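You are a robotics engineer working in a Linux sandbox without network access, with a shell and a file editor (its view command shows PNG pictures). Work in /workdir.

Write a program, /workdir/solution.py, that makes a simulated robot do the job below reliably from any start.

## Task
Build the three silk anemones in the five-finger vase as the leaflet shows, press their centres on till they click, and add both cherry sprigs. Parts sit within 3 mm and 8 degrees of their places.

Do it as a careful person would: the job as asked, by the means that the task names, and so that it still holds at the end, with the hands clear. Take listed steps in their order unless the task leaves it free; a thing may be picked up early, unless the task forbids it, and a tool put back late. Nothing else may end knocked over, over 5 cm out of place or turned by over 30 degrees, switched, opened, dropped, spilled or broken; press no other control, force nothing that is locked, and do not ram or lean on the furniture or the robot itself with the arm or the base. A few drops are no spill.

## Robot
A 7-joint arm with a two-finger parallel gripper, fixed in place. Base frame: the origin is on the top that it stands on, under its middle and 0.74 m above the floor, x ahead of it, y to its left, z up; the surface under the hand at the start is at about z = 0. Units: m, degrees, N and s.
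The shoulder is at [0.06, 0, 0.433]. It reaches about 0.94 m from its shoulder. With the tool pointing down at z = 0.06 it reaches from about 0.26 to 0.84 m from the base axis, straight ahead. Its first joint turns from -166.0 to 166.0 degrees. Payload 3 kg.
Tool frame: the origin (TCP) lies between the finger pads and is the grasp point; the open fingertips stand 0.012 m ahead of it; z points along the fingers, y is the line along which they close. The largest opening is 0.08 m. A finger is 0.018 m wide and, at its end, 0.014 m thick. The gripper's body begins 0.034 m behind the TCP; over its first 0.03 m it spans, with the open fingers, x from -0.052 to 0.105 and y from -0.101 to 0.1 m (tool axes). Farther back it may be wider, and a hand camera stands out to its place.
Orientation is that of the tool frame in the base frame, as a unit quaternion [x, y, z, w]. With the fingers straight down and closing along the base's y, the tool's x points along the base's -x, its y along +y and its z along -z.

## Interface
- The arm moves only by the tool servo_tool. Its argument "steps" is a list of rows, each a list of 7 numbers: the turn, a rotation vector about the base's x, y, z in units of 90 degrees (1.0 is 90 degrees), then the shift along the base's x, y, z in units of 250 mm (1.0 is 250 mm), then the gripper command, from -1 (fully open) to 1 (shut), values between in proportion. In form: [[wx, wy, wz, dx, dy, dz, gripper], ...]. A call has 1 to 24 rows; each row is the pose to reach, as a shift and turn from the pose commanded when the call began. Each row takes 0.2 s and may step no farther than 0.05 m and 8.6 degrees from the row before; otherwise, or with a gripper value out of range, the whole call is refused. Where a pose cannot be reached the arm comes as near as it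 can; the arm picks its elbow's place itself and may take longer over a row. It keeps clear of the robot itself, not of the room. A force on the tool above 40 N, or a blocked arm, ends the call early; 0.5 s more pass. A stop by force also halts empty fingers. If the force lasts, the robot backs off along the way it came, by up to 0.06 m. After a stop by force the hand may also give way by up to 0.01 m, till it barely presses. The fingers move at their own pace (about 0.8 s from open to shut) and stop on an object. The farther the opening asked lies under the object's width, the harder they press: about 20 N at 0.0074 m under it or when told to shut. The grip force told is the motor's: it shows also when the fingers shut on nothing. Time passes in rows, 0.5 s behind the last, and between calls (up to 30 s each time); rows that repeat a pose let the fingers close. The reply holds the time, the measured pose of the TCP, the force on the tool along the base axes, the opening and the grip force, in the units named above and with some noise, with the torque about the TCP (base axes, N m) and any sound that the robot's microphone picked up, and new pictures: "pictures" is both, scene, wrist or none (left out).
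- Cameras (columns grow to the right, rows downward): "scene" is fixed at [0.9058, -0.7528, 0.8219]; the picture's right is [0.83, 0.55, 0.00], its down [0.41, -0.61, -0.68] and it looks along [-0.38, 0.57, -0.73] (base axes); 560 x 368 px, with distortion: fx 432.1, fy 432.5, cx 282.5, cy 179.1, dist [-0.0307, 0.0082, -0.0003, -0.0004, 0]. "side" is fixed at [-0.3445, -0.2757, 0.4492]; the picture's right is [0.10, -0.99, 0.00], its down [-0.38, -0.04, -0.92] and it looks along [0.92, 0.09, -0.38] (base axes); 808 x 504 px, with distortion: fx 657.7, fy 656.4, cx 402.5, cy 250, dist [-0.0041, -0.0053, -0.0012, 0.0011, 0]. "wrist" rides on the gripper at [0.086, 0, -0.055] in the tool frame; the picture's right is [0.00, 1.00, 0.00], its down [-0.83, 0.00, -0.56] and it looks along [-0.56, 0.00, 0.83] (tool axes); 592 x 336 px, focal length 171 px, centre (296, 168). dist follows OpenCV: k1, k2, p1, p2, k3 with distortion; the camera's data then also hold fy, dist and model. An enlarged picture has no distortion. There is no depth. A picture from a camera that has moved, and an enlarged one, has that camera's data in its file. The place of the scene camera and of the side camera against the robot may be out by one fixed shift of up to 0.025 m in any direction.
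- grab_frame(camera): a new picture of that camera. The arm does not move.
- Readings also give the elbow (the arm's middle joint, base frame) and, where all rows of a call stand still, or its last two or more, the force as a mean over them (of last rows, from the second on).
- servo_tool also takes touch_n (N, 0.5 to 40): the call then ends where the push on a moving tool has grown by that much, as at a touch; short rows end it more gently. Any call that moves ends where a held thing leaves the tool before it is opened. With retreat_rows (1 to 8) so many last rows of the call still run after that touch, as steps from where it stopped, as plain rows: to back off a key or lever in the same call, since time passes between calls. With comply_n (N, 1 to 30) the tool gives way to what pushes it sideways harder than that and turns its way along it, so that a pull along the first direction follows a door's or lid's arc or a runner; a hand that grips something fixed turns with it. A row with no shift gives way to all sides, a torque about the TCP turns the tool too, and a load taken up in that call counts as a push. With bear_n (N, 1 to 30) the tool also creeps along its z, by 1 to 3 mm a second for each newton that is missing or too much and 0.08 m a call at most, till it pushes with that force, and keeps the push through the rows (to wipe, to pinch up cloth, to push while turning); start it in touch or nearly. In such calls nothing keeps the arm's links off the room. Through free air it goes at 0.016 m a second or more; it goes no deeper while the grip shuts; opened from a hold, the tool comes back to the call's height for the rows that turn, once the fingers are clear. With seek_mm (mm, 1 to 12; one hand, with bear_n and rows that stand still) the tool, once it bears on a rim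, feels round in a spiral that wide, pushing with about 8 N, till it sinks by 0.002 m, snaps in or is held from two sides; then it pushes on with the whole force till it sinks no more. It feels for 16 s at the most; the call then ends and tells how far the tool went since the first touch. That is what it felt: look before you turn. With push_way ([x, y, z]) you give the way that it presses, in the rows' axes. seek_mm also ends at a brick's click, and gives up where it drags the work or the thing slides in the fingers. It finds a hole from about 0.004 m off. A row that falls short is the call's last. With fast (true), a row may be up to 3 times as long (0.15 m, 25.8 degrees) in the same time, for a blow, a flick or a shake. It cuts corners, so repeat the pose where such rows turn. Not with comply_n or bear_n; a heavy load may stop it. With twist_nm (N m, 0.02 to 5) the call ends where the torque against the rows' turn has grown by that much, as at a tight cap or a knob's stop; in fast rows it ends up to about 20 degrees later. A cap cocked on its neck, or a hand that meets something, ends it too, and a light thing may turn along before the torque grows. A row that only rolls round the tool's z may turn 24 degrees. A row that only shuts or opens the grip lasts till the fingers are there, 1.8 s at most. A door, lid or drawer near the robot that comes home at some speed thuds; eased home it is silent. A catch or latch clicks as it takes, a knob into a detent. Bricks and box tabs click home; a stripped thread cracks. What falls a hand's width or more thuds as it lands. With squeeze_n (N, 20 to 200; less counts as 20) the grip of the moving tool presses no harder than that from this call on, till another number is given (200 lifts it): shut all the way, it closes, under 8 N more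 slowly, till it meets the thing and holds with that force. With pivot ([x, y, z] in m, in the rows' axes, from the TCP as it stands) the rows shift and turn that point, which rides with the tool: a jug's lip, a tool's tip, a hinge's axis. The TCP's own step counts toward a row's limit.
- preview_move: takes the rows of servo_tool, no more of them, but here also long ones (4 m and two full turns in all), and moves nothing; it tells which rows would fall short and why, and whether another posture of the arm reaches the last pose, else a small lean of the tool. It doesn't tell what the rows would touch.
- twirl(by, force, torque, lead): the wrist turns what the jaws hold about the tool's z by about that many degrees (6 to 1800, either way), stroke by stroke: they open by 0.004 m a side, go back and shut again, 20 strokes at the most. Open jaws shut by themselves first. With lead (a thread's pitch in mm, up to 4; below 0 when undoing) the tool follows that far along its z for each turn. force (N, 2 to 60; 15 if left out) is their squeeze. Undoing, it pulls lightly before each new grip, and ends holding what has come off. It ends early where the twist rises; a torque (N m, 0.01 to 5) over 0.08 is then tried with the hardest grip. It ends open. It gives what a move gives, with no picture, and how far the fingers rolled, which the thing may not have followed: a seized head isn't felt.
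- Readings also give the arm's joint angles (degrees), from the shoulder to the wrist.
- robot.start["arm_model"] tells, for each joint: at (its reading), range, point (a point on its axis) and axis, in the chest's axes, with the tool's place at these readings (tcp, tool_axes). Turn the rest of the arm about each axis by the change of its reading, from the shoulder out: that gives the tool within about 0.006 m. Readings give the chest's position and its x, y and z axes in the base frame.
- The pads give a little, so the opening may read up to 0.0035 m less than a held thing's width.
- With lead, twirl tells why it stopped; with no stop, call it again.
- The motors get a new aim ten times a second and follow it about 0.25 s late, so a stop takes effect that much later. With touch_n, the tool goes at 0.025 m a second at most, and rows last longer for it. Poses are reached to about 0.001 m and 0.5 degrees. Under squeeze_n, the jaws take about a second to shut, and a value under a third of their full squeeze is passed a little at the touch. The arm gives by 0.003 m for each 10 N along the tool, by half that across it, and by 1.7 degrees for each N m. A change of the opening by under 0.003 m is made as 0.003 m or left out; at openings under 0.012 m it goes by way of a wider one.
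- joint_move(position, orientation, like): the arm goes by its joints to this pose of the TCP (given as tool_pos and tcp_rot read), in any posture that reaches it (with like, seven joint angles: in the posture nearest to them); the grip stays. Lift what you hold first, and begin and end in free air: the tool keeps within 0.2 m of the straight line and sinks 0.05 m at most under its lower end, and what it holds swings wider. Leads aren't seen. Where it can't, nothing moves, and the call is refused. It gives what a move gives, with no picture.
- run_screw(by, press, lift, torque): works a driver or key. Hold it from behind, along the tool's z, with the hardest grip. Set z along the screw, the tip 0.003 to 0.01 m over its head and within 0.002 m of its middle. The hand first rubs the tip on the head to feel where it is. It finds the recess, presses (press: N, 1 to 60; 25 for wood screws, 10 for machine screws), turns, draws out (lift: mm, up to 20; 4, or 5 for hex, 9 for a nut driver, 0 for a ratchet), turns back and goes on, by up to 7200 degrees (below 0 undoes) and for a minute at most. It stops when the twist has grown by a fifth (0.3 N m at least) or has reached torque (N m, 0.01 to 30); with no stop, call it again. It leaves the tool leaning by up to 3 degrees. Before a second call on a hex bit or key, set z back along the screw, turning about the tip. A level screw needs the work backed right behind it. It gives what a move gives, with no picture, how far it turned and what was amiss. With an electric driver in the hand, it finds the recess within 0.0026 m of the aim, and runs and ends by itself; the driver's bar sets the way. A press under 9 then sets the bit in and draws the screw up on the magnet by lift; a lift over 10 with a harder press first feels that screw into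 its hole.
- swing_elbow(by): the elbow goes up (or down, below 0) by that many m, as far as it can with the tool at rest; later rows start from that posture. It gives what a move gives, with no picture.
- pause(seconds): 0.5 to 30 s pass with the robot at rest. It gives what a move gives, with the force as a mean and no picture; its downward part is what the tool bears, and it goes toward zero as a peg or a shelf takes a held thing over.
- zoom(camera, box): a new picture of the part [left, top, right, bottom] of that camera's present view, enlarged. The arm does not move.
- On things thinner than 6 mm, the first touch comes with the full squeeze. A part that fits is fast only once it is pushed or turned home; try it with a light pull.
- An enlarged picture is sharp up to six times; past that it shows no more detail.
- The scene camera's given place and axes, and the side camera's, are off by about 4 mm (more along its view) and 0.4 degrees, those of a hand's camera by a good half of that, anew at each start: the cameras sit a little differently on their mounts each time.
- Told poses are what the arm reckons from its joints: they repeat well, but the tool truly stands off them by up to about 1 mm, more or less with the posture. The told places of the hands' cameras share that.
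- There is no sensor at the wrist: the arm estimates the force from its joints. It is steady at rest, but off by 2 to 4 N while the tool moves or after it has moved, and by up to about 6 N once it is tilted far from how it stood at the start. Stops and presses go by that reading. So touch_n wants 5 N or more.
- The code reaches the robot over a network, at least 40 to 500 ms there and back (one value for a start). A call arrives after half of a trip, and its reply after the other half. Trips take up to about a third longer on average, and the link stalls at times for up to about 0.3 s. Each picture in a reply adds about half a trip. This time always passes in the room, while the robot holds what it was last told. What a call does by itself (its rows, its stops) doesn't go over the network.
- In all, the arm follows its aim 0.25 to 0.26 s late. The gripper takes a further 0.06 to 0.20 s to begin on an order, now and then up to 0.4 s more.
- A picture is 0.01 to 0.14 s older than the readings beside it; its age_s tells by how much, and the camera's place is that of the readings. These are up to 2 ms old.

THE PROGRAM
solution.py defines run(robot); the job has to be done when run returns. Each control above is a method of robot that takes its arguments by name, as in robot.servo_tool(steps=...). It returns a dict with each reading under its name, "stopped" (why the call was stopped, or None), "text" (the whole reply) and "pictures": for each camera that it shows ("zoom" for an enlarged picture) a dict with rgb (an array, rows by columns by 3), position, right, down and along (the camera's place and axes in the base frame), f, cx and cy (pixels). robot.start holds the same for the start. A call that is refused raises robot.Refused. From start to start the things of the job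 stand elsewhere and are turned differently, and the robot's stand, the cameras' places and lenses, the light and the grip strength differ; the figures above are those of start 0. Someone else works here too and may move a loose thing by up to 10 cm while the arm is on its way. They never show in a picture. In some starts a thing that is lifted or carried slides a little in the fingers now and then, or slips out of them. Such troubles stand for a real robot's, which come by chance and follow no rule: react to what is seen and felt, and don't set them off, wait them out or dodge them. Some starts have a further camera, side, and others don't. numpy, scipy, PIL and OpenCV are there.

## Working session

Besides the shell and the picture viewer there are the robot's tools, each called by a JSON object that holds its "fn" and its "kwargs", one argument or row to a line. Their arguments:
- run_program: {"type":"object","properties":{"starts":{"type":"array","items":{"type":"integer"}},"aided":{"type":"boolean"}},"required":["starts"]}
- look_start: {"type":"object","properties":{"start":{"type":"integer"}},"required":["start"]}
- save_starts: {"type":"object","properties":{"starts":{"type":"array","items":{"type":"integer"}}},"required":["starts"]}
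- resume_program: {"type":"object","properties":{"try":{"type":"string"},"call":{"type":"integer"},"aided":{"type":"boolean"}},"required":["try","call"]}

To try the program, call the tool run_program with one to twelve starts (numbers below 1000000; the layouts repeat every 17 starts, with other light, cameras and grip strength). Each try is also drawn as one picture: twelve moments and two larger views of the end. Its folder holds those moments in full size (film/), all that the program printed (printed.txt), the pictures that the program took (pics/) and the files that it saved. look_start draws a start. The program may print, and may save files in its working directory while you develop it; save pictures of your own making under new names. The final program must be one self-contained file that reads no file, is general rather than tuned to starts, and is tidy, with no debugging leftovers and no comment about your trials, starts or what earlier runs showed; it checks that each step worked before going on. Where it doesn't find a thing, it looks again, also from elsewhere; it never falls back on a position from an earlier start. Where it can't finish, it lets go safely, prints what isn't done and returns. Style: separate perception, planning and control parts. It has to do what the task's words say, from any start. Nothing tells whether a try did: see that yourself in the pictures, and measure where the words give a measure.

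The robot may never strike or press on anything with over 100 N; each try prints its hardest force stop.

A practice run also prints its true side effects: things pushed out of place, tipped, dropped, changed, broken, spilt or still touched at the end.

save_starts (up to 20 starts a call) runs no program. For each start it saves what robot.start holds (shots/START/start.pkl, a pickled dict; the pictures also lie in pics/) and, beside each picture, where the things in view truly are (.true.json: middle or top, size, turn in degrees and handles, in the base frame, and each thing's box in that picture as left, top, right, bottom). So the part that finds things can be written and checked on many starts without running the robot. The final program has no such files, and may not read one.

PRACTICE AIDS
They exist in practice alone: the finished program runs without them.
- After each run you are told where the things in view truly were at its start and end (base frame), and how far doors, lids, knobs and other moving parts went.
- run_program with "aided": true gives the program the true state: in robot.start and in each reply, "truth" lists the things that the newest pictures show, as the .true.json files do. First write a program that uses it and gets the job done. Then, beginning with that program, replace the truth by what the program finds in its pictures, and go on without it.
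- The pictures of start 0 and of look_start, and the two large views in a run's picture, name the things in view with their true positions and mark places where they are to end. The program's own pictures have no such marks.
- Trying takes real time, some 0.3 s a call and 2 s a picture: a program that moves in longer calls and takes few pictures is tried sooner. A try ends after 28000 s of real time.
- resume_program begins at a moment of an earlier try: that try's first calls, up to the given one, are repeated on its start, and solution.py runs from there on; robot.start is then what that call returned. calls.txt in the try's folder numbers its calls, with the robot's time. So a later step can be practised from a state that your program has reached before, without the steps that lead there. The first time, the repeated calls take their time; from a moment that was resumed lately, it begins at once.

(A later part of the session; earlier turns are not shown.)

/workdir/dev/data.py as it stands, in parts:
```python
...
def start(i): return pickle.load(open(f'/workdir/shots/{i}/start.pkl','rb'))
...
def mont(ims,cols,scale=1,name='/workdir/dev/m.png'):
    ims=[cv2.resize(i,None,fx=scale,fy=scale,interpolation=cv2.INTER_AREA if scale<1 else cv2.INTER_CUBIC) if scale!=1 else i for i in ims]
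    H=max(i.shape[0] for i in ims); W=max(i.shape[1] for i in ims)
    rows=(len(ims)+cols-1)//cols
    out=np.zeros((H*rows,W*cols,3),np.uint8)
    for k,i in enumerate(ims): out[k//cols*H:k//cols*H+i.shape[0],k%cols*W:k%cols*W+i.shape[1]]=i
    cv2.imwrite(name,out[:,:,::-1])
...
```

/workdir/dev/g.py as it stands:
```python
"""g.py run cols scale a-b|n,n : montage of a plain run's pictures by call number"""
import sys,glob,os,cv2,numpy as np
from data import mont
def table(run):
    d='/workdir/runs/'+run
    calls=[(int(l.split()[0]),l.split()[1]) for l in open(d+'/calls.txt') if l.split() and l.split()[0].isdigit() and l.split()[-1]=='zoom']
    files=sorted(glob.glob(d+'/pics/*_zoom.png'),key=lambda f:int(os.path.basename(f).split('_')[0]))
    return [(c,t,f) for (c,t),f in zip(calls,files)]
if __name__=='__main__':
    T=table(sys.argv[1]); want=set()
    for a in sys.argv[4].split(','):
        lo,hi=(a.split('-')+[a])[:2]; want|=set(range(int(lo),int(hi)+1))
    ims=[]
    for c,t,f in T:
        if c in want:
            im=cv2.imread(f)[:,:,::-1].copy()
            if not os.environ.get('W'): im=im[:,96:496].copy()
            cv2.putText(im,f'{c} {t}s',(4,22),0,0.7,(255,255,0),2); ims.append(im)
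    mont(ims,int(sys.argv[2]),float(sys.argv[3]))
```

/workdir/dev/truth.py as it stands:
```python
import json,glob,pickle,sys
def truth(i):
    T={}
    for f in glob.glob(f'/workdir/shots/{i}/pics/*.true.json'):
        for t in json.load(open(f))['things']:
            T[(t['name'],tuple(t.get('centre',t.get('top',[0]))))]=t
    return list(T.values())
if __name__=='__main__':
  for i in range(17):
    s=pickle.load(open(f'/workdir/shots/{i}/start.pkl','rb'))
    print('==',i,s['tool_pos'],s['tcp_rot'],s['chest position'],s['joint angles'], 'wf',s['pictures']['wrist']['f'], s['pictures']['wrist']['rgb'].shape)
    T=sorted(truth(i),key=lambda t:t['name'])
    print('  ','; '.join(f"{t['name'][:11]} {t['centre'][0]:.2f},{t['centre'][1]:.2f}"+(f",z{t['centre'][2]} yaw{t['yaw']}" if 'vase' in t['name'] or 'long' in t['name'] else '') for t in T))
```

{"fn": "run_program", "kwargs": {
  "starts": [1049,1050,1051,1052,1053,1054,1055,1056,1057,1058,1059,1060]
}}

```text
start 1049: the program ran to its end; ended at 861 s after 674 calls; force stops 0; side effects: none; picture: runs/105_start1049/film.png
truly, at the start (base frame, m): five-finger vase middle [0.394, -0.004, 0.04], turned -79.0 degrees; short flower stem middle [0.066, -0.169, 0.065], turned -6.0 degrees; calyx middle [0.233, -0.265, 0.005], turned 31.0 degrees; large petal ring middle [0.76, -0.308, 0.009], turned -168.0 degrees; small petal ring middle [0.532, -0.364, 0.008], turned -27.0 degrees; long flower stem middle [0.197, -0.183, 0.083], turned -6.0 degrees; calyx middle [0.3, -0.049, 0.005], turned 120.0 degrees; large petal ring middle [0.605, -0.223, 0.009], turned -90.0 degrees; small petal ring middle [0.859, -0.165, 0.008], turned 72.0 degrees; short flower stem middle [0.11,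 -0.174, 0.065], turned -6.0 degrees; calyx middle [0.428, -0.216, 0.005], turned 77.0 degrees; large petal ring middle [0.702, -0.198, 0.009], turned 120.0 degrees; small petal ring middle [0.607, -0.298, 0.008], turned -11.0 degrees; cherry blossom sprig middle [0.241, -0.187, 0.063], turned -6.0 degrees; cherry blossom sprig middle [0.153, -0.178, 0.063], turned -6.0 degrees; flower centre middle [0.343, -0.338, 0.01], turned -145.0 degrees
truly, at the end (base frame, m): five-finger vase middle [0.394, -0.004, 0.04], turned -79.0 degrees; short flower stem middle [0.411, -0.095, 0.106], turned 83.0 degrees; calyx middle [0.413, -0.106, 0.142], turned 49.0 degrees; large petal ring middle [0.414, -0.109, 0.156], turned 176.0 degrees; small petal ring middle [0.414, -0.11, 0.158], turned -47.0 degrees; long flower stem middle [0.394, -0.004, 0.126], turned 44.0 degrees; calyx middle [0.394, -0.004, 0.182], turned 177.0 degrees; large petal ring middle [0.394, -0.004, 0.196], turned -90.0 degrees; small petal ring middle [0.393, -0.004, 0.199], turned -88.0 degrees; short flower stem middle [0.376, 0.087, 0.106], turned 11.0 degrees; calyx middle [0.374, 0.099, 0.142], turned 100.0 degrees; large petal ring middle [0.374, 0.102, 0.155], turned -161.0 degrees; small petal ring middle [0.373, 0.103, 0.158], turned 69.0 degrees; cherry blossom sprig middle [0.402, -0.05, 0.105], turned 11.0 degrees; cherry blossom sprig middle [0.385, 0.042, 0.105], turned 131.0 degrees; flower centre middle [0.414, -0.112, 0.165], turned -137.0 degrees
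Done: three anemones and two sprigs stand in the vase.

start 1050: the program ran to its end; ended at 1143 s after 704 calls; force stops 0; side effects: none; picture: runs/105_start1050/film.png
truly, at the start (base frame, m): five-finger vase middle [0.36, -0.176, 0.04], turned 97.0 degrees; short flower stem middle [0.042, -0.283, 0.065], turned 14.0 degrees; calyx middle [0.361, -0.374, 0.005], turned -121.0 degrees; large petal ring middle [0.667, -0.127, 0.009], turned 27.0 degrees; small petal ring middle [0.502, -0.379, 0.008], turned 118.0 degrees; long flower stem middle [0.17, -0.252, 0.083], turned 14.0 degrees; calyx middle [0.174, -0.364, 0.005], turned 1.0 degrees; large petal ring middle [0.663, -0.351, 0.009], turned 67.0 degrees; small petal ring middle [0.863, -0.17, 0.008], turned -2.0 degrees; short flower stem middle [0.084, -0.273, 0.065], turned 14.0 degrees; calyx middle [0.11, -0.426, 0.005], turned -16.0 degrees; large petal ring middle [0.554, -0.275, 0.009], turned 66.0 degrees; small petal ring middle [0.77, -0.321, 0.008], turned -69.0 degrees; cherry blossom sprig middle [0.213, -0.241, 0.063], turned 14.0 degrees; cherry blossom sprig middle [0.127, -0.262, 0.063], turned 14.0 degrees; flower centre middle [0.192, -0.076, 0.01], turned 106.0 degrees
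truly, at the end (base frame, m): five-finger vase middle [0.359, -0.176, 0.04], turned 97.0 degrees; short flower stem middle [0.371, -0.268, 0.106], turned 138.0 degrees; calyx middle [0.347, -0.073, 0.142], turned -95.0 degrees; large petal ring middle [0.373, -0.282, 0.156], turned -12.0 degrees; small petal ring middle [0.373, -0.283, 0.159], turned 130.0 degrees; long flower stem middle [0.36, -0.176, 0.126], turned 56.0 degrees; calyx middle [0.359, -0.177, 0.182], turned 151.0 degrees; large petal ring middle [0.36, -0.177, 0.196], turned 58.0 degrees; small petal ring middle [0.36, -0.176, 0.199], turned 169.0 degrees; short flower stem middle [0.348, -0.084, 0.106], turned 119.0 degrees; calyx middle [0.372, -0.279, 0.142], turned 23.0 degrees; large petal ring middle [0.346, -0.069, 0.155], turned 115.0 degrees; small petal ring middle [0.346, -0.069, 0.158], turned 58.0 degrees; cherry blossom sprig middle [0.365, -0.222, 0.105], turned -53.0 degrees; cherry blossom sprig middle [0.354, -0.13, 0.105], turned 158.0 degrees; flower centre middle [0.373, -0.285, 0.165], turned -125.0 degrees
Done: three anemones and two sprigs stand in the vase.

start 1051: the program ran to its end; ended at 1251 s after 843 calls; force stops 0; side effects: none; picture: runs/105_start1051/film.png
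truly, at the start (base frame, m): five-finger vase middle [0.393, -0.195, 0.04], turned -180.0 degrees; short flower stem middle [0.064, -0.153, 0.065], turned -6.0 degrees; calyx middle [-0.019, -0.188, 0.005], turned 17.0 degrees; large petal ring middle [0.403, -0.397, 0.009], turned -15.0 degrees; small petal ring middle [0.716, -0.273, 0.008], turned -37.0 degrees; long flower stem middle [0.195, -0.167, 0.083], turned -6.0 degrees; calyx middle [0.394, -0.096, 0.005], turned 112.0 degrees; large petal ring middle [0.831, -0.208, 0.009], turned 25.0 degrees; small petal ring middle [0.556, -0.246, 0.008], turned -12.0 degrees; short flower stem middle [0.108, -0.157, 0.065], turned -6.0 degrees; calyx middle [0.271, -0.408, 0.005], turned 153.0 degrees; large petal ring middle [0.559, -0.361, 0.009], turned 108.0 degrees; small petal ring middle [0.748, -0.403, 0.008], turned -32.0 degrees; cherry blossom sprig middle [0.239, -0.171, 0.063], turned -6.0 degrees; cherry blossom sprig middle [0.152, -0.162, 0.063], turned -6.0 degrees; flower centre middle [0.188, -0.034, 0.01], turned 127.0 degrees
truly, at the end (base frame, m): five-finger vase middle [0.393, -0.195, 0.04], turned -180.0 degrees; short flower stem middle [0.301, -0.195, 0.106], turned 78.0 degrees; calyx middle [0.393, -0.195, 0.182], turned 96.0 degrees; large petal ring middle [0.286, -0.195, 0.156], turned 27.0 degrees; small petal ring middle [0.285, -0.195, 0.158], turned -7.0 degrees; long flower stem middle [0.393, -0.195, 0.126], turned 13.0 degrees; calyx middle [0.497, -0.195, 0.142], turned 113.0 degrees; large petal ring middle [0.393, -0.195, 0.196], turned 114.0 degrees; small petal ring middle [0.393, -0.196, 0.199], turned -52.0 degrees; short flower stem middle [0.486, -0.195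, 0.106], turned -6.0 degrees; calyx middle [0.29, -0.195, 0.142], turned 164.0 degrees; large petal ring middle [0.501, -0.195, 0.155], turned 108.0 degrees; small petal ring middle [0.502, -0.195, 0.158], turned 2.0 degrees; cherry blossom sprig middle [0.439, -0.195, 0.105], turned -120.0 degrees; cherry blossom sprig middle [0.347, -0.195, 0.105], turned 90.0 degrees; flower centre middle [0.393, -0.195, 0.206], turned 28.0 degrees
Done: three anemones and two sprigs stand in the vase.

start 1052: the program ran to its end; ended at 924 s after 673 calls; force stops 0; side effects: none; picture: runs/105_start1052/film.png
truly, at the start (base frame, m): five-finger vase middle [0.518, -0.197, 0.04], turned 92.0 degrees; short flower stem middle [0.202, -0.087, 0.065], turned -2.0 degrees; calyx middle [0.204, -0.268, 0.005], turned -54.0 degrees; large petal ring middle [0.804, -0.042, 0.009], turned 76.0 degrees; small petal ring middle [0.784, -0.195, 0.008], turned -163.0 degrees; long flower stem middle [0.334, -0.091, 0.083], turned -2.0 degrees; calyx middle [0.17, -0.323, 0.005], turned 99.0 degrees; large petal ring middle [0.701, -0.308, 0.009], turned -153.0 degrees; small petal ring middle [0.613, -0.296, 0.008], turned 94.0 degrees; short flower stem middle [0.246, -0.088, 0.065], turned -2.0 degrees; calyx middle [0.449, -0.021, 0.005], turned -33.0 degrees; large petal ring middle [0.64, -0.103, 0.009], turned -134.0 degrees; small petal ring middle [0.83, -0.128, 0.008], turned 2.0 degrees; cherry blossom sprig middle [0.378, -0.092, 0.063], turned -2.0 degrees; cherry blossom sprig middle [0.29, -0.089, 0.063], turned -2.0 degrees; flower centre middle [0.343, -0.23, 0.01], turned 26.0 degrees
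truly, at the end (base frame, m): five-finger vase middle [0.518, -0.197, 0.04], turned 92.0 degrees; short flower stem middle [0.514, -0.105, 0.106], turned -13.0 degrees; calyx middle [0.517, -0.197, 0.182], turned -46.0 degrees; large petal ring middle [0.522, -0.305, 0.156], turned 34.0 degrees; small petal ring middle [0.522, -0.306, 0.158], turned 166.0 degrees; long flower stem middle [0.518, -0.197, 0.126], turned -40.0 degrees; calyx middle [0.513, -0.094, 0.142], turned -171.0 degrees; large petal ring middle [0.518, -0.198, 0.196], turned -126.0 degrees; small petal ring middle [0.517, -0.198, 0.199], turned 94.0 degrees; short flower stem middle [0.521, -0.29, 0.106], turned -14.0 degrees; calyx middle [0.522, -0.301, 0.142], turned -91.0 degrees; large petal ring middle [0.513, -0.09, 0.156], turned -89.0 degrees; small petal ring middle [0.514, -0.089, 0.158], turned 80.0 degrees; cherry blossom sprig middle [0.519, -0.244, 0.105], turned -88.0 degrees; cherry blossom sprig middle [0.516, -0.151, 0.105], turned 88.0 degrees; flower centre middle [0.522, -0.307, 0.165], turned 15.0 degrees
Done: three anemones and two sprigs stand in the vase.

start 1053: the program ran to its end; ended at 923 s after 681 calls; force stops 0; side effects: none; picture: runs/105_start1053/film.png
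truly, at the start (base frame, m): five-finger vase middle [0.485, 0.23, 0.04], turned -128.0 degrees; short flower stem middle [0.178, 0.106, 0.065], turned 41.0 degrees; calyx middle [0.291, 0.369, 0.005], turned 99.0 degrees; large petal ring middle [0.752, 0.411, 0.009], turned 48.0 degrees; small petal ring middle [0.684, 0.273, 0.008], turned -66.0 degrees; long flower stem middle [0.277, 0.193, 0.083], turned 41.0 degrees; calyx middle [0.314, 0.052, 0.005], turned -118.0 degrees; large petal ring middle [0.365, 0.296, 0.009], turned 8.0 degrees; small petal ring middle [0.612, 0.161, 0.008], turned 47.0 degrees; short flower stem middle [0.211, 0.135, 0.065], turned 41.0 degrees; calyx middle [0.308, -0.071, 0.005], turned 52.0 degrees; large petal ring middle [0.613, 0.506, 0.009], turned 91.0 degrees; small petal ring middle [0.58, 0.382, 0.008], turned -7.0 degrees; cherry blossom sprig middle [0.311, 0.222, 0.063], turned 41.0 degrees; cherry blossom sprig middle [0.244, 0.164, 0.063], turned 41.0 degrees; flower centre middle [0.475, 0.099, 0.01], turned -149.0 degrees
truly, at the end (base frame, m): five-finger vase middle [0.485, 0.23, 0.04], turned -128.0 degrees; short flower stem middle [0.543, 0.303, 0.106], turned 27.0 degrees; calyx middle [0.421, 0.148, 0.142], turned 120.0 degrees; large petal ring middle [0.418, 0.145, 0.155], turned -72.0 degrees; small petal ring middle [0.418, 0.144, 0.158], turned 16.0 degrees; long flower stem middle [0.485, 0.23, 0.126], turned 2.0 degrees; calyx middle [0.549, 0.312, 0.142], turned -118.0 degrees; large petal ring middle [0.485, 0.231, 0.196], turned -85.0 degrees; small petal ring middle [0.485, 0.23, 0.199], turned 68.0 degrees; short flower stem middle [0.428, 0.157, 0.106], turned 21.0 degrees; calyx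 middle [0.486, 0.231, 0.182], turned 99.0 degrees; large petal ring middle [0.552, 0.315, 0.155], turned 51.0 degrees; small petal ring middle [0.552, 0.315, 0.158], turned -67.0 degrees; cherry blossom sprig middle [0.457, 0.194, 0.105], turned 173.0 degrees; cherry blossom sprig middle [0.514, 0.266, 0.106], turned 93.0 degrees; flower centre middle [0.485, 0.23, 0.206], turned -144.0 degrees
Done: three anemones and two sprigs stand in the vase.

start 1054: the program ran to its end; ended at 847 s after 663 calls; force stops 0; side effects: none; picture: runs/105_start1054/film.png
truly, at the start (base frame, m): five-finger vase middle [0.414, -0.09, 0.04], turned 113.0 degrees; short flower stem middle [0.116, -0.239, 0.065], turned -5.0 degrees; calyx middle [0.28, -0.115, 0.005], turned -140.0 degrees; large petal ring middle [0.663, -0.183, 0.009], turned -86.0 degrees; small petal ring middle [0.807, -0.299, 0.008], turned -158.0 degrees; long flower stem middle [0.247, -0.25, 0.083], turned -5.0 degrees; calyx middle [0.473, -0.255, 0.005], turned -57.0 degrees; large petal ring middle [0.787, -0.162, 0.009], turned 142.0 degrees; small petal ring middle [0.585, -0.229, 0.008], turned 93.0 degrees; short flower stem middle [0.16, -0.243, 0.065], turned -5.0 degrees; calyx middle [0.35, -0.257, 0.005], turned 139.0 degrees; large petal ring middle [0.692, -0.358, 0.009], turned 139.0 degrees; small petal ring middle [0.496, -0.336, 0.008], turned 37.0 degrees; cherry blossom sprig middle [0.291, -0.254, 0.063], turned -5.0 degrees; cherry blossom sprig middle [0.203, -0.247, 0.063], turned -5.0 degrees; flower centre middle [0.53, -0.238, 0.01], turned 74.0 degrees
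truly, at the end (base frame, m): five-finger vase middle [0.414, -0.09, 0.04], turned 113.0 degrees; short flower stem middle [0.378, -0.005, 0.106], turned 61.0 degrees; calyx middle [0.454, -0.186, 0.142], turned -111.0 degrees; large petal ring middle [0.456, -0.189, 0.156], turned -107.0 degrees; small petal ring middle [0.456, -0.19, 0.158], turned -167.0 degrees; long flower stem middle [0.414, -0.091, 0.126], turned 0.0 degrees; calyx middle [0.374, 0.005, 0.142], turned -56.0 degrees; large petal ring middle [0.414, -0.09, 0.196], turned 153.0 degrees; small petal ring middle [0.414, -0.09, 0.199], turned 103.0 degrees; short flower stem middle [0.45, -0.176, 0.106], turned 13.0 degrees; calyx middle [0.414, -0.09, 0.182], turned 92.0 degrees; large petal ring middle [0.373, 0.009, 0.156], turned 140.0 degrees; small petal ring middle [0.372, 0.009, 0.158], turned 66.0 degrees; cherry blossom sprig middle [0.432, -0.133, 0.105], turned -37.0 degrees; cherry blossom sprig middle [0.396, -0.048, 0.105], turned 144.0 degrees; flower centre middle [0.414, -0.091, 0.206], turned 116.0 degrees
Done: three anemones and two sprigs stand in the vase.

start 1055: the program ran to its end; ended at 1017 s after 694 calls; force stops 0; side effects: none; picture: runs/105_start1055/film.png
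truly, at the start (base frame, m): five-finger vase middle [0.527, -0.178, 0.04], turned 122.0 degrees; short flower stem middle [0.84, -0.119, 0.065], turned 180.0 degrees; calyx middle [0.826, -0.023, 0.005], turned 94.0 degrees; large petal ring middle [0.206, -0.119, 0.009], turned 138.0 degrees; small petal ring middle [0.374, 0.048, 0.008], turned 127.0 degrees; long flower stem middle [0.708, -0.119, 0.083], turned 180.0 degrees; calyx middle [0.82, -0.178, 0.005], turned 41.0 degrees; large petal ring middle [0.197, 0.006, 0.009], turned -102.0 degrees; small petal ring middle [0.552, 0.063, 0.008], turned -147.0 degrees; short flower stem middle [0.796, -0.119, 0.065], turned 180.0 degrees; calyx middle [0.562, -0.024, 0.005], turned -31.0 degrees; large petal ring middle [0.327, -0.071, 0.009], turned -178.0 degrees; small petal ring middle [0.291, 0.007, 0.008], turned -23.0 degrees; cherry blossom sprig middle [0.664, -0.119, 0.063], turned 180.0 degrees; cherry blossom sprig middle [0.752, -0.119, 0.063], turned 180.0 degrees; flower centre middle [0.783, 0.047, 0.01], turned -27.0 degrees
truly, at the end (base frame, m): five-finger vase middle [0.527, -0.178, 0.04], turned 122.0 degrees; short flower stem middle [0.478, -0.099, 0.106], turned -114.0 degrees; calyx middle [0.472, -0.09, 0.142], turned 102.0 degrees; large petal ring middle [0.584, -0.27, 0.155], turned -125.0 degrees; small petal ring middle [0.584, -0.271, 0.158], turned 84.0 degrees; long flower stem middle [0.527, -0.178, 0.126], turned 143.0 degrees; calyx middle [0.527, -0.178, 0.182], turned -39.0 degrees; large petal ring middle [0.527, -0.178, 0.196], turned -162.0 degrees; small petal ring middle [0.527, -0.178, 0.199], turned 159.0 degrees; short flower stem middle [0.576, -0.257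, 0.106], turned 122.0 degrees; calyx middle [0.582, -0.267, 0.142], turned -57.0 degrees; large petal ring middle [0.471, -0.086, 0.155], turned 134.0 degrees; small petal ring middle [0.47, -0.086, 0.158], turned -106.0 degrees; cherry blossom sprig middle [0.552, -0.217, 0.105], turned 152.0 degrees; cherry blossom sprig middle [0.502, -0.139, 0.105], turned -27.0 degrees; flower centre middle [0.469, -0.085, 0.165], turned 62.0 degrees
Done: three anemones and two sprigs stand in the vase.

start 1056: the program ran to its end; ended at 967 s after 705 calls; force stops 0; side effects: none; picture: runs/105_start1056/film.png
truly, at the start (base frame, m): five-finger vase middle [0.394, -0.279, 0.04], turned -91.0 degrees; short flower stem middle [0.103, -0.203, 0.065], turned -3.0 degrees; calyx middle [0.229, -0.283, 0.005], turned 49.0 degrees; large petal ring middle [0.532, -0.12, 0.009], turned -122.0 degrees; small petal ring middle [0.597, -0.25, 0.008], turned 172.0 degrees; long flower stem middle [0.235, -0.21, 0.083], turned -3.0 degrees; calyx middle [0.13, -0.344, 0.005], turned -156.0 degrees; large petal ring middle [0.726, -0.169, 0.009], turned -130.0 degrees; small petal ring middle [0.732, -0.269, 0.008], turned -138.0 degrees; short flower stem middle [0.147, -0.205, 0.065], turned -3.0 degrees; calyx middle [0.185, -0.002, 0.005], turned 78.0 degrees; large petal ring middle [0.407, -0.093, 0.009], turned 93.0 degrees; small petal ring middle [0.515, -0.341, 0.008], turned 140.0 degrees; cherry blossom sprig middle [0.279, -0.212, 0.063], turned -3.0 degrees; cherry blossom sprig middle [0.191, -0.208, 0.063], turned -3.0 degrees; flower centre middle [0.49, -0.239, 0.01], turned -149.0 degrees
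truly, at the end (base frame, m): five-finger vase middle [0.394, -0.279, 0.04], turned -91.0 degrees; short flower stem middle [0.396, -0.186, 0.106], turned 35.0 degrees; calyx middle [0.394, -0.279, 0.182], turned 25.0 degrees; large petal ring middle [0.392, -0.386, 0.156], turned -172.0 degrees; small petal ring middle [0.392, -0.387, 0.158], turned 145.0 degrees; long flower stem middle [0.394, -0.279, 0.126], turned 18.0 degrees; calyx middle [0.396, -0.175, 0.142], turned -130.0 degrees; large petal ring middle [0.394, -0.279, 0.196], turned -160.0 degrees; small petal ring middle [0.394, -0.279, 0.199], turned -94.0 degrees; short flower stem middle [0.392, -0.371, 0.106], turned 18.0 degrees; calyx middle [0.392, -0.382, 0.142], turned -166.0 degrees; large petal ring middle [0.396, -0.172, 0.156], turned -68.0 degrees; small petal ring middle [0.396, -0.17, 0.158], turned 111.0 degrees; cherry blossom sprig middle [0.393, -0.325, 0.106], turned -106.0 degrees; cherry blossom sprig middle [0.395, -0.233, 0.105], turned 128.0 degrees; flower centre middle [0.394, -0.279, 0.206], turned -169.0 degrees
Done: three anemones and two sprigs stand in the vase.

start 1057: the program ran to its end; ended at 900 s after 665 calls; force stops 0; side effects: none; picture: runs/105_start1057/film.png
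truly, at the start (base frame, m): five-finger vase middle [0.451, -0.011, 0.04], turned 95.0 degrees; short flower stem middle [0.177, -0.204, 0.065], turned 20.0 degrees; calyx middle [0.298, -0.323, 0.005], turned -109.0 degrees; large petal ring middle [0.776, -0.167, 0.009], turned -113.0 degrees; small petal ring middle [0.55, -0.08, 0.008], turned 34.0 degrees; long flower stem middle [0.301, -0.159, 0.083], turned 20.0 degrees; calyx middle [0.349, -0.073, 0.005], turned 171.0 degrees; large petal ring middle [0.551, -0.211, 0.009], turned -157.0 degrees; small petal ring middle [0.424, -0.167, 0.008], turned 7.0 degrees; short flower stem middle [0.218, -0.189, 0.065], turned 20.0 degrees; calyx middle [0.207, -0.267, 0.005], turned -12.0 degrees; large petal ring middle [0.387, -0.312, 0.009], turned -149.0 degrees; small petal ring middle [0.637, -0.308, 0.008], turned -49.0 degrees; cherry blossom sprig middle [0.342, -0.144, 0.063], turned 20.0 degrees; cherry blossom sprig middle [0.259, -0.174, 0.063], turned 20.0 degrees; flower centre middle [0.326, 0.001, 0.01], turned -124.0 degrees
truly, at the end (base frame, m): five-finger vase middle [0.451, -0.011, 0.04], turned 95.0 degrees; short flower stem middle [0.442, 0.081, 0.106], turned 56.0 degrees; calyx middle [0.461, -0.114, 0.142], turned -90.0 degrees; large petal ring middle [0.461, -0.118, 0.155], turned -144.0 degrees; small petal ring middle [0.461, -0.119, 0.158], turned 13.0 degrees; long flower stem middle [0.451, -0.011, 0.126], turned 11.0 degrees; calyx middle [0.452, -0.01, 0.182], turned -178.0 degrees; large petal ring middle [0.451, -0.011, 0.196], turned 161.0 degrees; small petal ring middle [0.451, -0.01, 0.199], turned 69.0 degrees; short flower stem middle [0.46, -0.103, 0.106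], turned 13.0 degrees; calyx middle [0.441, 0.092, 0.142], turned 89.0 degrees; large petal ring middle [0.441, 0.096, 0.156], turned -55.0 degrees; small petal ring middle [0.441, 0.097, 0.158], turned 22.0 degrees; cherry blossom sprig middle [0.456, -0.057, 0.105], turned 95.0 degrees; cherry blossom sprig middle [0.447, 0.036, 0.105], turned 126.0 degrees; flower centre middle [0.451, -0.011, 0.206], turned -154.0 degrees
Done: three anemones and two sprigs stand in the vase.

start 1058: the program ran to its end; ended at 917 s after 658 calls; force stops 0; side effects: none; picture: runs/105_start1058/film.png
truly, at the start (base frame, m): five-finger vase middle [0.524, 0.069, 0.04], turned -89.0 degrees; short flower stem middle [0.234, 0.014, 0.065], turned 0.0 degrees; calyx middle [0.334, 0.136, 0.005], turned -132.0 degrees; large petal ring middle [0.53, -0.134, 0.009], turned 62.0 degrees; small petal ring middle [0.797, 0.07, 0.008], turned -19.0 degrees; long flower stem middle [0.366, 0.014, 0.083], turned 0.0 degrees; calyx middle [0.401, -0.047, 0.005], turned 44.0 degrees; large petal ring middle [0.741, -0.072, 0.009], turned -73.0 degrees; small petal ring middle [0.635, -0.186, 0.008], turned -16.0 degrees; short flower stem middle [0.278, 0.014, 0.065], turned 0.0 degrees; calyx middle [0.242, -0.127, 0.005], turned 87.0 degrees; large petal ring middle [0.884, -0.168, 0.009], turned -155.0 degrees; small petal ring middle [0.866, 0.02, 0.008], turned -88.0 degrees; cherry blossom sprig middle [0.41, 0.014, 0.063], turned 0.0 degrees; cherry blossom sprig middle [0.322, 0.014, 0.063], turned 0.0 degrees; flower centre middle [0.391, -0.098, 0.01], turned 17.0 degrees
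truly, at the end (base frame, m): five-finger vase middle [0.524, 0.069, 0.04], turned -89.0 degrees; short flower stem middle [0.522, 0.162, 0.106], turned -28.0 degrees; calyx middle [0.525, -0.034, 0.142], turned -179.0 degrees; large petal ring middle [0.525, -0.038, 0.155], turned 41.0 degrees; small petal ring middle [0.526, -0.039, 0.158], turned -56.0 degrees; long flower stem middle [0.524, 0.069, 0.126], turned -18.0 degrees; calyx middle [0.524, 0.069, 0.182], turned -16.0 degrees; large petal ring middle [0.524, 0.069, 0.196], turned -61.0 degrees; small petal ring middle [0.524, 0.069, 0.199], turned -7.0 degrees; short flower stem middle [0.525, -0.023, 0.106], turned -9.0 degrees; calyx middle [0.522, 0.174, 0.142], turned 117.0 degrees; large petal ring middle [0.521, 0.178, 0.155], turned -94.0 degrees; small petal ring middle [0.522, 0.178, 0.158], turned -35.0 degrees; cherry blossom sprig middle [0.524, 0.023, 0.106], turned -79.0 degrees; cherry blossom sprig middle [0.523, 0.115, 0.106], turned 67.0 degrees; flower centre middle [0.525, -0.04, 0.165], turned 16.0 degrees
Done: three anemones and two sprigs stand in the vase.

start 1059: the program ran to its end; ended at 1006 s after 729 calls; force stops 0; side effects: none; picture: runs/105_start1059/film.png
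truly, at the start (base frame, m): five-finger vase middle [0.572, 0.391, 0.04], turned -49.0 degrees; short flower stem middle [0.181, 0.083, 0.065], turned 30.0 degrees; calyx middle [0.318, 0.044, 0.005], turned 102.0 degrees; large petal ring middle [0.689, 0.421, 0.009], turned -98.0 degrees; small petal ring middle [0.686, 0.248, 0.008], turned -158.0 degrees; long flower stem middle [0.296, 0.148, 0.083], turned 30.0 degrees; calyx middle [0.44, 0.047, 0.005], turned -94.0 degrees; large petal ring middle [0.579, 0.541, 0.009], turned -59.0 degrees; small petal ring middle [0.338, 0.278, 0.008], turned 43.0 degrees; short flower stem middle [0.22, 0.104, 0.065], turned 30.0 degrees; calyx middle [0.299, 0.334, 0.005], turned -136.0 degrees; large petal ring middle [0.61, 0.2, 0.009], turned 40.0 degrees; small petal ring middle [0.782, 0.344, 0.008], turned 53.0 degrees; cherry blossom sprig middle [0.334, 0.169, 0.063], turned 30.0 degrees; cherry blossom sprig middle [0.258, 0.126, 0.063], turned 30.0 degrees; flower centre middle [0.327, -0.09, 0.01], turned -104.0 degrees
truly, at the end (base frame, m): five-finger vase middle [0.572, 0.391, 0.04], turned -49.0 degrees; short flower stem middle [0.511, 0.46, 0.106], turned 26.0 degrees; calyx middle [0.572, 0.391, 0.182], turned 132.0 degrees; large petal ring middle [0.643, 0.31, 0.156], turned -107.0 degrees; small petal ring middle [0.643, 0.309, 0.158], turned -89.0 degrees; long flower stem middle [0.572, 0.391, 0.126], turned 47.0 degrees; calyx middle [0.504, 0.468, 0.142], turned -43.0 degrees; large petal ring middle [0.572, 0.391, 0.196], turned -139.0 degrees; small petal ring middle [0.571, 0.391, 0.199], turned 12.0 degrees; short flower stem middle [0.633, 0.321, 0.106], turned 91.0 degrees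; calyx middle [0.64, 0.313, 0.142], turned -169.0 degrees; large petal ring middle [0.501, 0.471, 0.156], turned 79.0 degrees; small petal ring middle [0.501, 0.472, 0.158], turned 133.0 degrees; cherry blossom sprig middle [0.602, 0.356, 0.105], turned -102.0 degrees; cherry blossom sprig middle [0.541, 0.426, 0.105], turned 102.0 degrees; flower centre middle [0.572, 0.391, 0.206], turned -45.0 degrees
Done: three anemones and two sprigs stand in the vase.

start 1060: the program ran to its end; ended at 920 s after 713 calls; force stops 0; side effects: none; picture: runs/105_start1060/film.png
truly, at the start (base frame, m): five-finger vase middle [0.36, -0.308, 0.04], turned -93.0 degrees; short flower stem middle [-0.067, -0.206, 0.065], turned 7.0 degrees; calyx middle [0.306, -0.057, 0.005], turned -26.0 degrees; large petal ring middle [0.62, -0.384, 0.009], turned 157.0 degrees; small petal ring middle [0.702, -0.188, 0.008], turned 69.0 degrees; long flower stem middle [0.064, -0.189, 0.083], turned 7.0 degrees; calyx middle [-0.16, -0.267, 0.005], turned -148.0 degrees; large petal ring middle [0.557, -0.27, 0.009], turned -47.0 degrees; small petal ring middle [0.202, -0.333, 0.008], turned -43.0 degrees; short flower stem middle [-0.023, -0.2, 0.065], turned 7.0 degrees; calyx middle [0.129, -0.357, 0.005], turned 97.0 degrees; large petal ring middle [0.196, -0.216, 0.009], turned -28.0 degrees; small petal ring middle [0.759, -0.309, 0.008], turned -6.0 degrees; cherry blossom sprig middle [0.108, -0.183, 0.063], turned 7.0 degrees; cherry blossom sprig middle [0.021, -0.194, 0.063], turned 7.0 degrees; flower centre middle [0.186, -0.085, 0.01], turned 162.0 degrees
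truly, at the end (base frame, m): five-finger vase middle [0.36, -0.308, 0.04], turned -93.0 degrees; short flower stem middle [0.355, -0.401, 0.106], turned 87.0 degrees; calyx middle [0.36, -0.309, 0.182], turned -72.0 degrees; large petal ring middle [0.354, -0.416, 0.155], turned 122.0 degrees; small petal ring middle [0.354, -0.417, 0.158], turned 14.0 degrees; long flower stem middle [0.36, -0.308, 0.126], turned 30.0 degrees; calyx middle [0.366, -0.204, 0.142], turned -137.0 degrees; large petal ring middle [0.36, -0.308, 0.196], turned -97.0 degrees; small petal ring middle [0.36, -0.308, 0.199], turned -111.0 degrees; short flower stem middle [0.365, -0.216, 0.106], turned 118.0 degrees; calyx middle [0.354, -0.412, 0.142], turned 112.0 degrees; large petal ring middle [0.366, -0.2, 0.155], turned -36.0 degrees; small petal ring middle [0.366, -0.199, 0.158], turned 36.0 degrees; cherry blossom sprig middle [0.363, -0.262, 0.105], turned 144.0 degrees; cherry blossom sprig middle [0.357, -0.354, 0.106], turned 41.0 degrees; flower centre middle [0.36, -0.308, 0.206], turned 92.0 degrees
Done: three anemones and two sprigs stand in the vase.
```

```bash
cd /workdir; cmp solution.py dev/final_e.py && echo same; cmp solution.py runs/105_start1060/solution.py && echo ran; cd dev; python3 ends.py 105; cp m.png m2.png; cat ends.py; for d in ../runs/105_*; do echo $d $(wc -l < $d/calls.txt) $(cat $d/printed.txt); done
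```

```text
same
ran
import sys,glob,cv2,numpy as np
from data import mont
ims=[]
for d in sorted(glob.glob(f'/workdir/runs/{int(sys.argv[1]):03d}_*')):
    f=sorted(glob.glob(d+'/film/*.png'))[-1]; im=cv2.imread(f)[:,:,::-1]
    big=cv2.imread(d+'/film.png')[600:,640:,::-1]
    m=(big[...,0]>240)&(big[...,1]<30)&(big[...,2]>240); ys,xs=np.nonzero(m)
    left=cv2.imread(d+'/film.png')[600:,:640,::-1]; m2=(left[...,0]>240)&(left[...,1]<30)&(left[...,2]>240); y2,x2=np.nonzero(m2)
    # place of the vase in the plain last frame
    rows=np.flatnonzero(left.sum((1,2))>0); cols=np.flatnonzero(left.sum((0,2))>0); k=im.shape[1]/(cols[-1]-cols[0]+1)
    cx,cy=((x2.min()+x2.max())/2-cols[0])*k,((y2.min()+y2.max())/2-rows[0])*k
    c=cv2.getRectSubPix(im.copy(),(150,150),(float(cx),float(cy))); c=cv2.resize(c,(320,320),interpolation=cv2.INTER_CUBIC)
    cv2.putText(c,d[-4:],(4,20),0,0.7,(255,255,0),2); ims.append(c)
mont(ims,4)
../runs/105_start1049 674 Done: three anemones and two sprigs stand in the vase.
../runs/105_start1050 704 Done: three anemones and two sprigs stand in the vase.
../runs/105_start1051 843 Done: three anemones and two sprigs stand in the vase.
../runs/105_start1052 673 Done: three anemones and two sprigs stand in the vase.
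../runs/105_start1053 681 Done: three anemones and two sprigs stand in the vase.
../runs/105_start1054 663 Done: three anemones and two sprigs stand in the vase.
../runs/105_start1055 694 Done: three anemones and two sprigs stand in the vase.
../runs/105_start1056 705 Done: three anemones and two sprigs stand in the vase.
../runs/105_start1057 665 Done: three anemones and two sprigs stand in the vase.
../runs/105_start1058 658 Done: three anemones and two sprigs stand in the vase.
../runs/105_start1059 729 Done: three anemones and two sprigs stand in the vase.
../runs/105_start1060 713 Done: three anemones and two sprigs stand in the vase.
```

View /workdir/dev/m2.png

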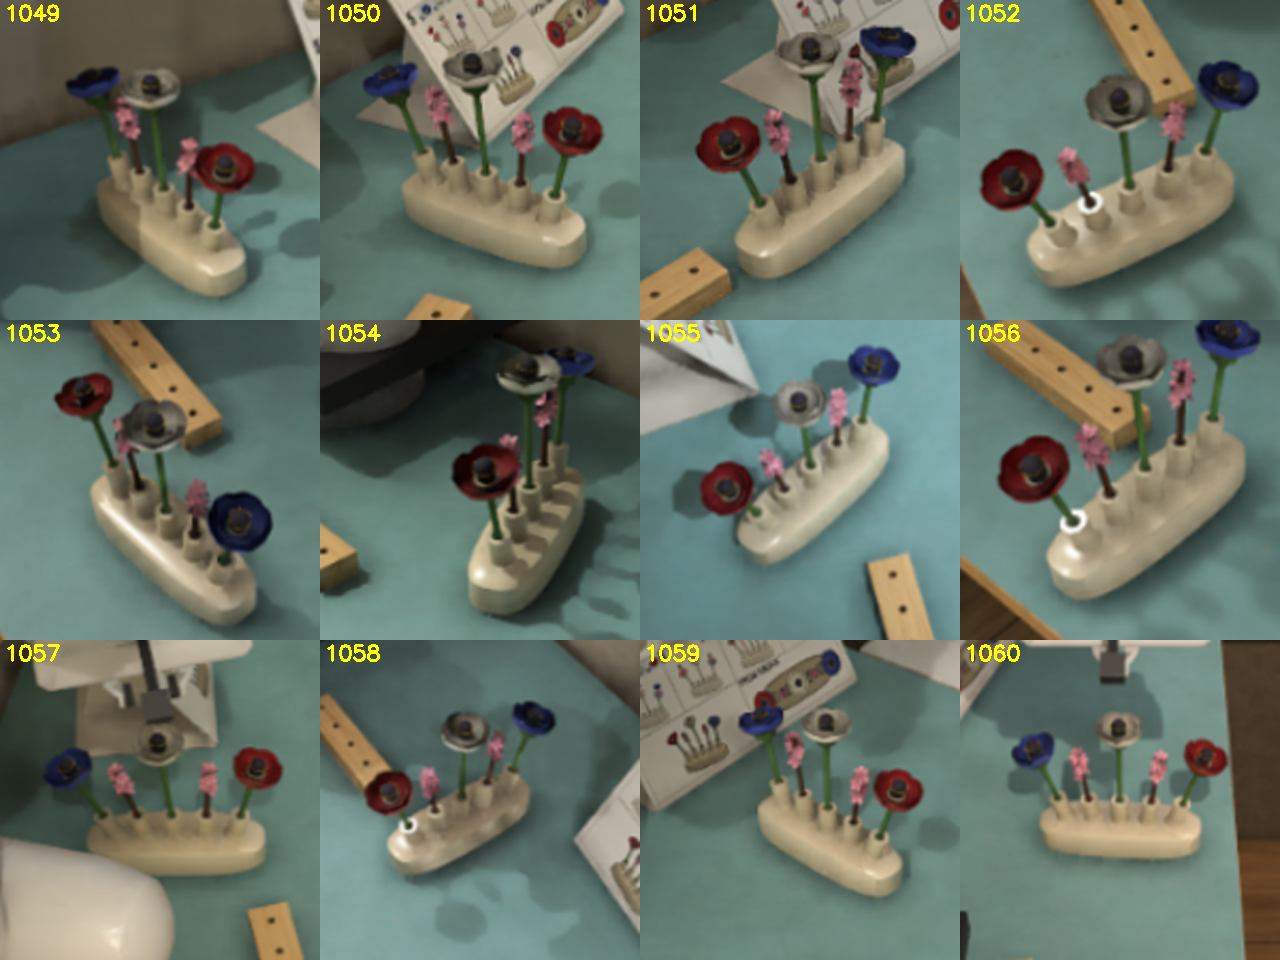

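```bash
cd /workdir/dev; cat > seq.py.txt <<'E'
E
rm seq.py.txt; cat > pat.py <<'E'
import sys,glob,re
for d in sorted(glob.glob(f'/workdir/runs/{int(sys.argv[1]):03d}_*')):
    L=[l.split() for l in open(d+'/calls.txt') if l.split() and l.split()[0].isdigit()]
    s=''.join({'zoom':'z','joint_move':'j','servo_tool':'s'}.get(l[-1],'?') for l in L)
    carries=[m.start()+1 for m in re.finditer('jzz',s)]
    looks=[(m.start()+1,m.group().count('z')) for m in re.finditer('(?:j+z){2,}',s)]
    print(d[-4:],'zooms',s.count('z'),'placings',len(carries),'multi-view looks',looks)
E
python3 pat.py 105
```

```text
1049 zooms 138 placings 17 multi-view looks [(2, 11), (71, 2), (110, 2), (596, 2), (630, 2), (670, 2)]
1050 zooms 142 placings 17 multi-view looks [(2, 11), (52, 4), (625, 2), (657, 2), (699, 2)]
1051 zooms 156 placings 19 multi-view looks [(2, 11), (94, 2), (566, 2), (603, 2), (622, 3), (688, 12), (836, 2)]
1052 zooms 145 placings 17 multi-view looks [(2, 11), (67, 2), (104, 2), (282, 7), (593, 2), (634, 2), (669, 2)]
1053 zooms 140 placings 18 multi-view looks [(2, 11), (595, 2), (634, 2), (677, 2)]
1054 zooms 136 placings 17 multi-view looks [(2, 11), (581, 2), (616, 2), (658, 2)]
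1055 zooms 149 placings 17 multi-view looks [(2, 11), (332, 4), (377, 7), (619, 2), (652, 2), (690, 2)]
1056 zooms 150 placings 17 multi-view looks [(2, 11), (54, 4), (71, 2), (104, 2), (461, 4), (626, 2), (662, 2), (700, 2)]
1057 zooms 136 placings 17 multi-view looks [(2, 11), (580, 2), (618, 2), (660, 2)]
1058 zooms 138 placings 17 multi-view looks [(2, 11), (131, 2), (581, 2), (619, 2), (654, 2)]
1059 zooms 142 placings 17 multi-view looks [(2, 11), (53, 4), (646, 2), (684, 2), (725, 2)]
1060 zooms 142 placings 17 multi-view looks [(2, 11), (36, 2), (77, 2), (121, 2), (202, 2), (619, 2), (660, 2), (703, 4)]
```

```bash
cd /workdir/dev; python3 g.py 105_start1051 6 0.53 596-790; cp m.png m1.png; python3 g.py 105_start1052 5 0.6 255-320; cp m.png m2.png; python3 g.py 105_start1055 6 0.53 310-420; cp m.png m78.png
```

```text
(no output)
```

View /workdir/dev/m1.png

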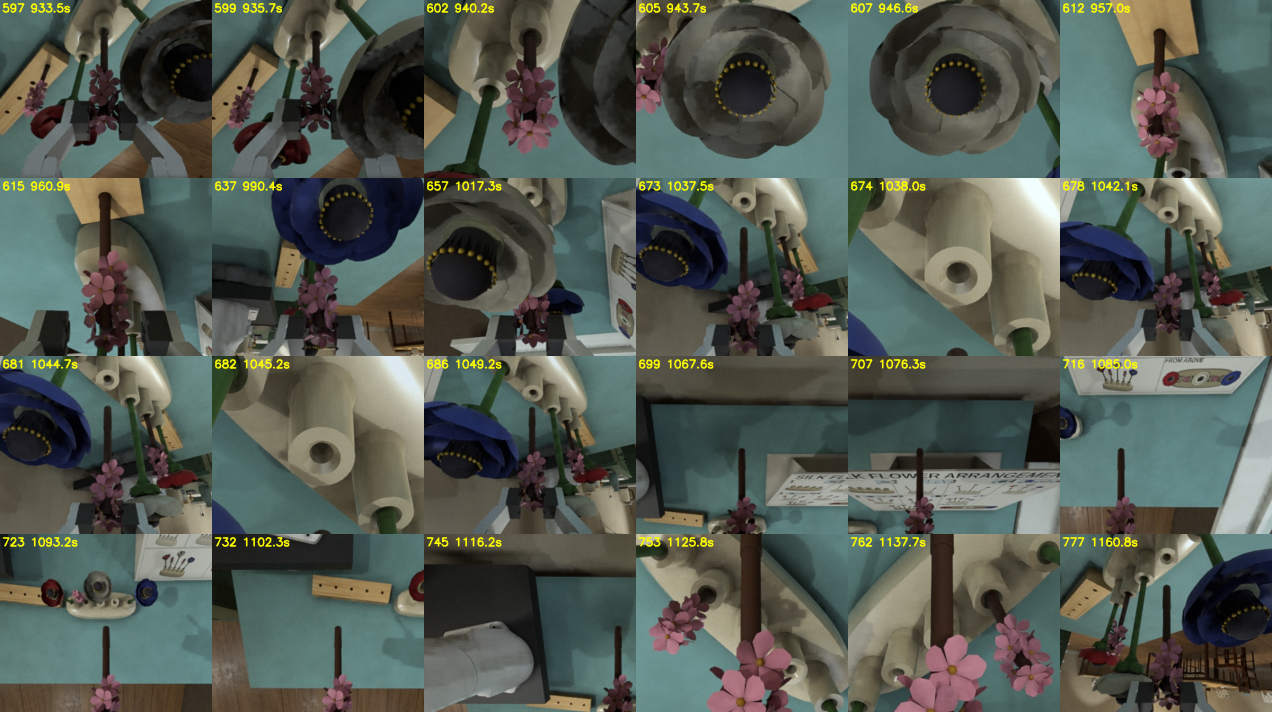

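View /workdir/dev/m2.png

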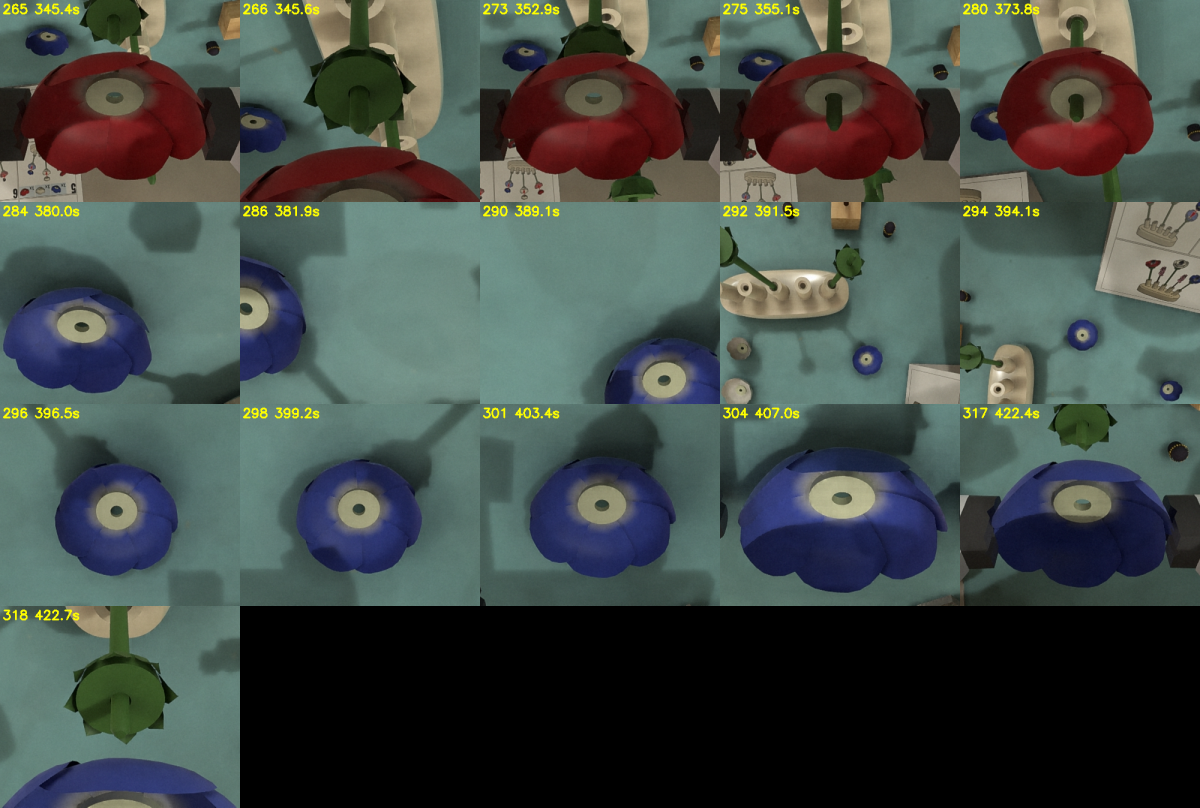

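View /workdir/dev/m78.png

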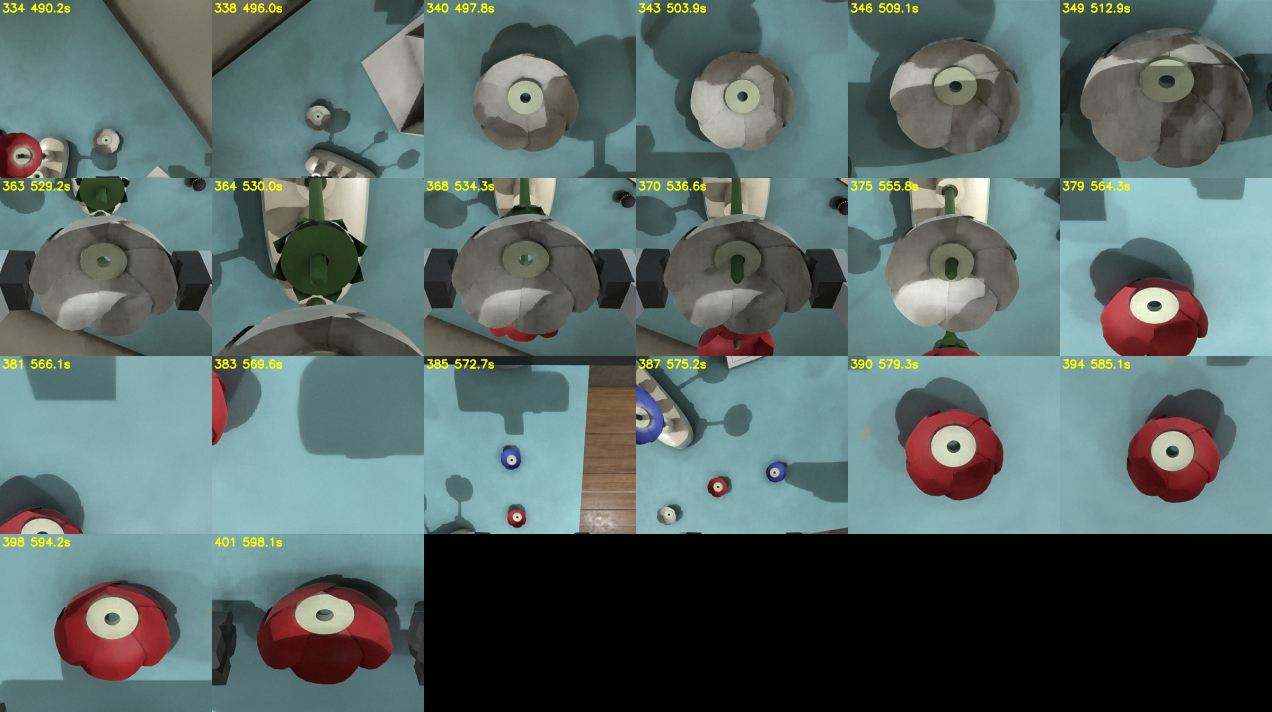

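```bash
cd /workdir/dev; python3 - <<'E'
import cv2,numpy as np
from g import table
from data import mont
rows=[('105_start1050',24,75),('105_start1056',24,75),('105_start1059',24,75),('105_start1056',440,482),('105_start1055',300,340),('105_start1060',695,713),('105_start1060',185,215)]
ims=[]
for run,a,b in rows:
    T=[t for t in table(run) if a<=t[0]<=b][:8]
    for c,t,f in T:
        im=cv2.imread(f)[:,96:496,::-1].copy(); cv2.putText(im,f'{run[-4:]} {c}',(4,30),0,1.1,(255,255,0),3); ims.append(im)
    ims+=[np.zeros_like(ims[0])]*(8-len(T))
mont(ims,8,0.42)
E
```

```text
(no output)
```

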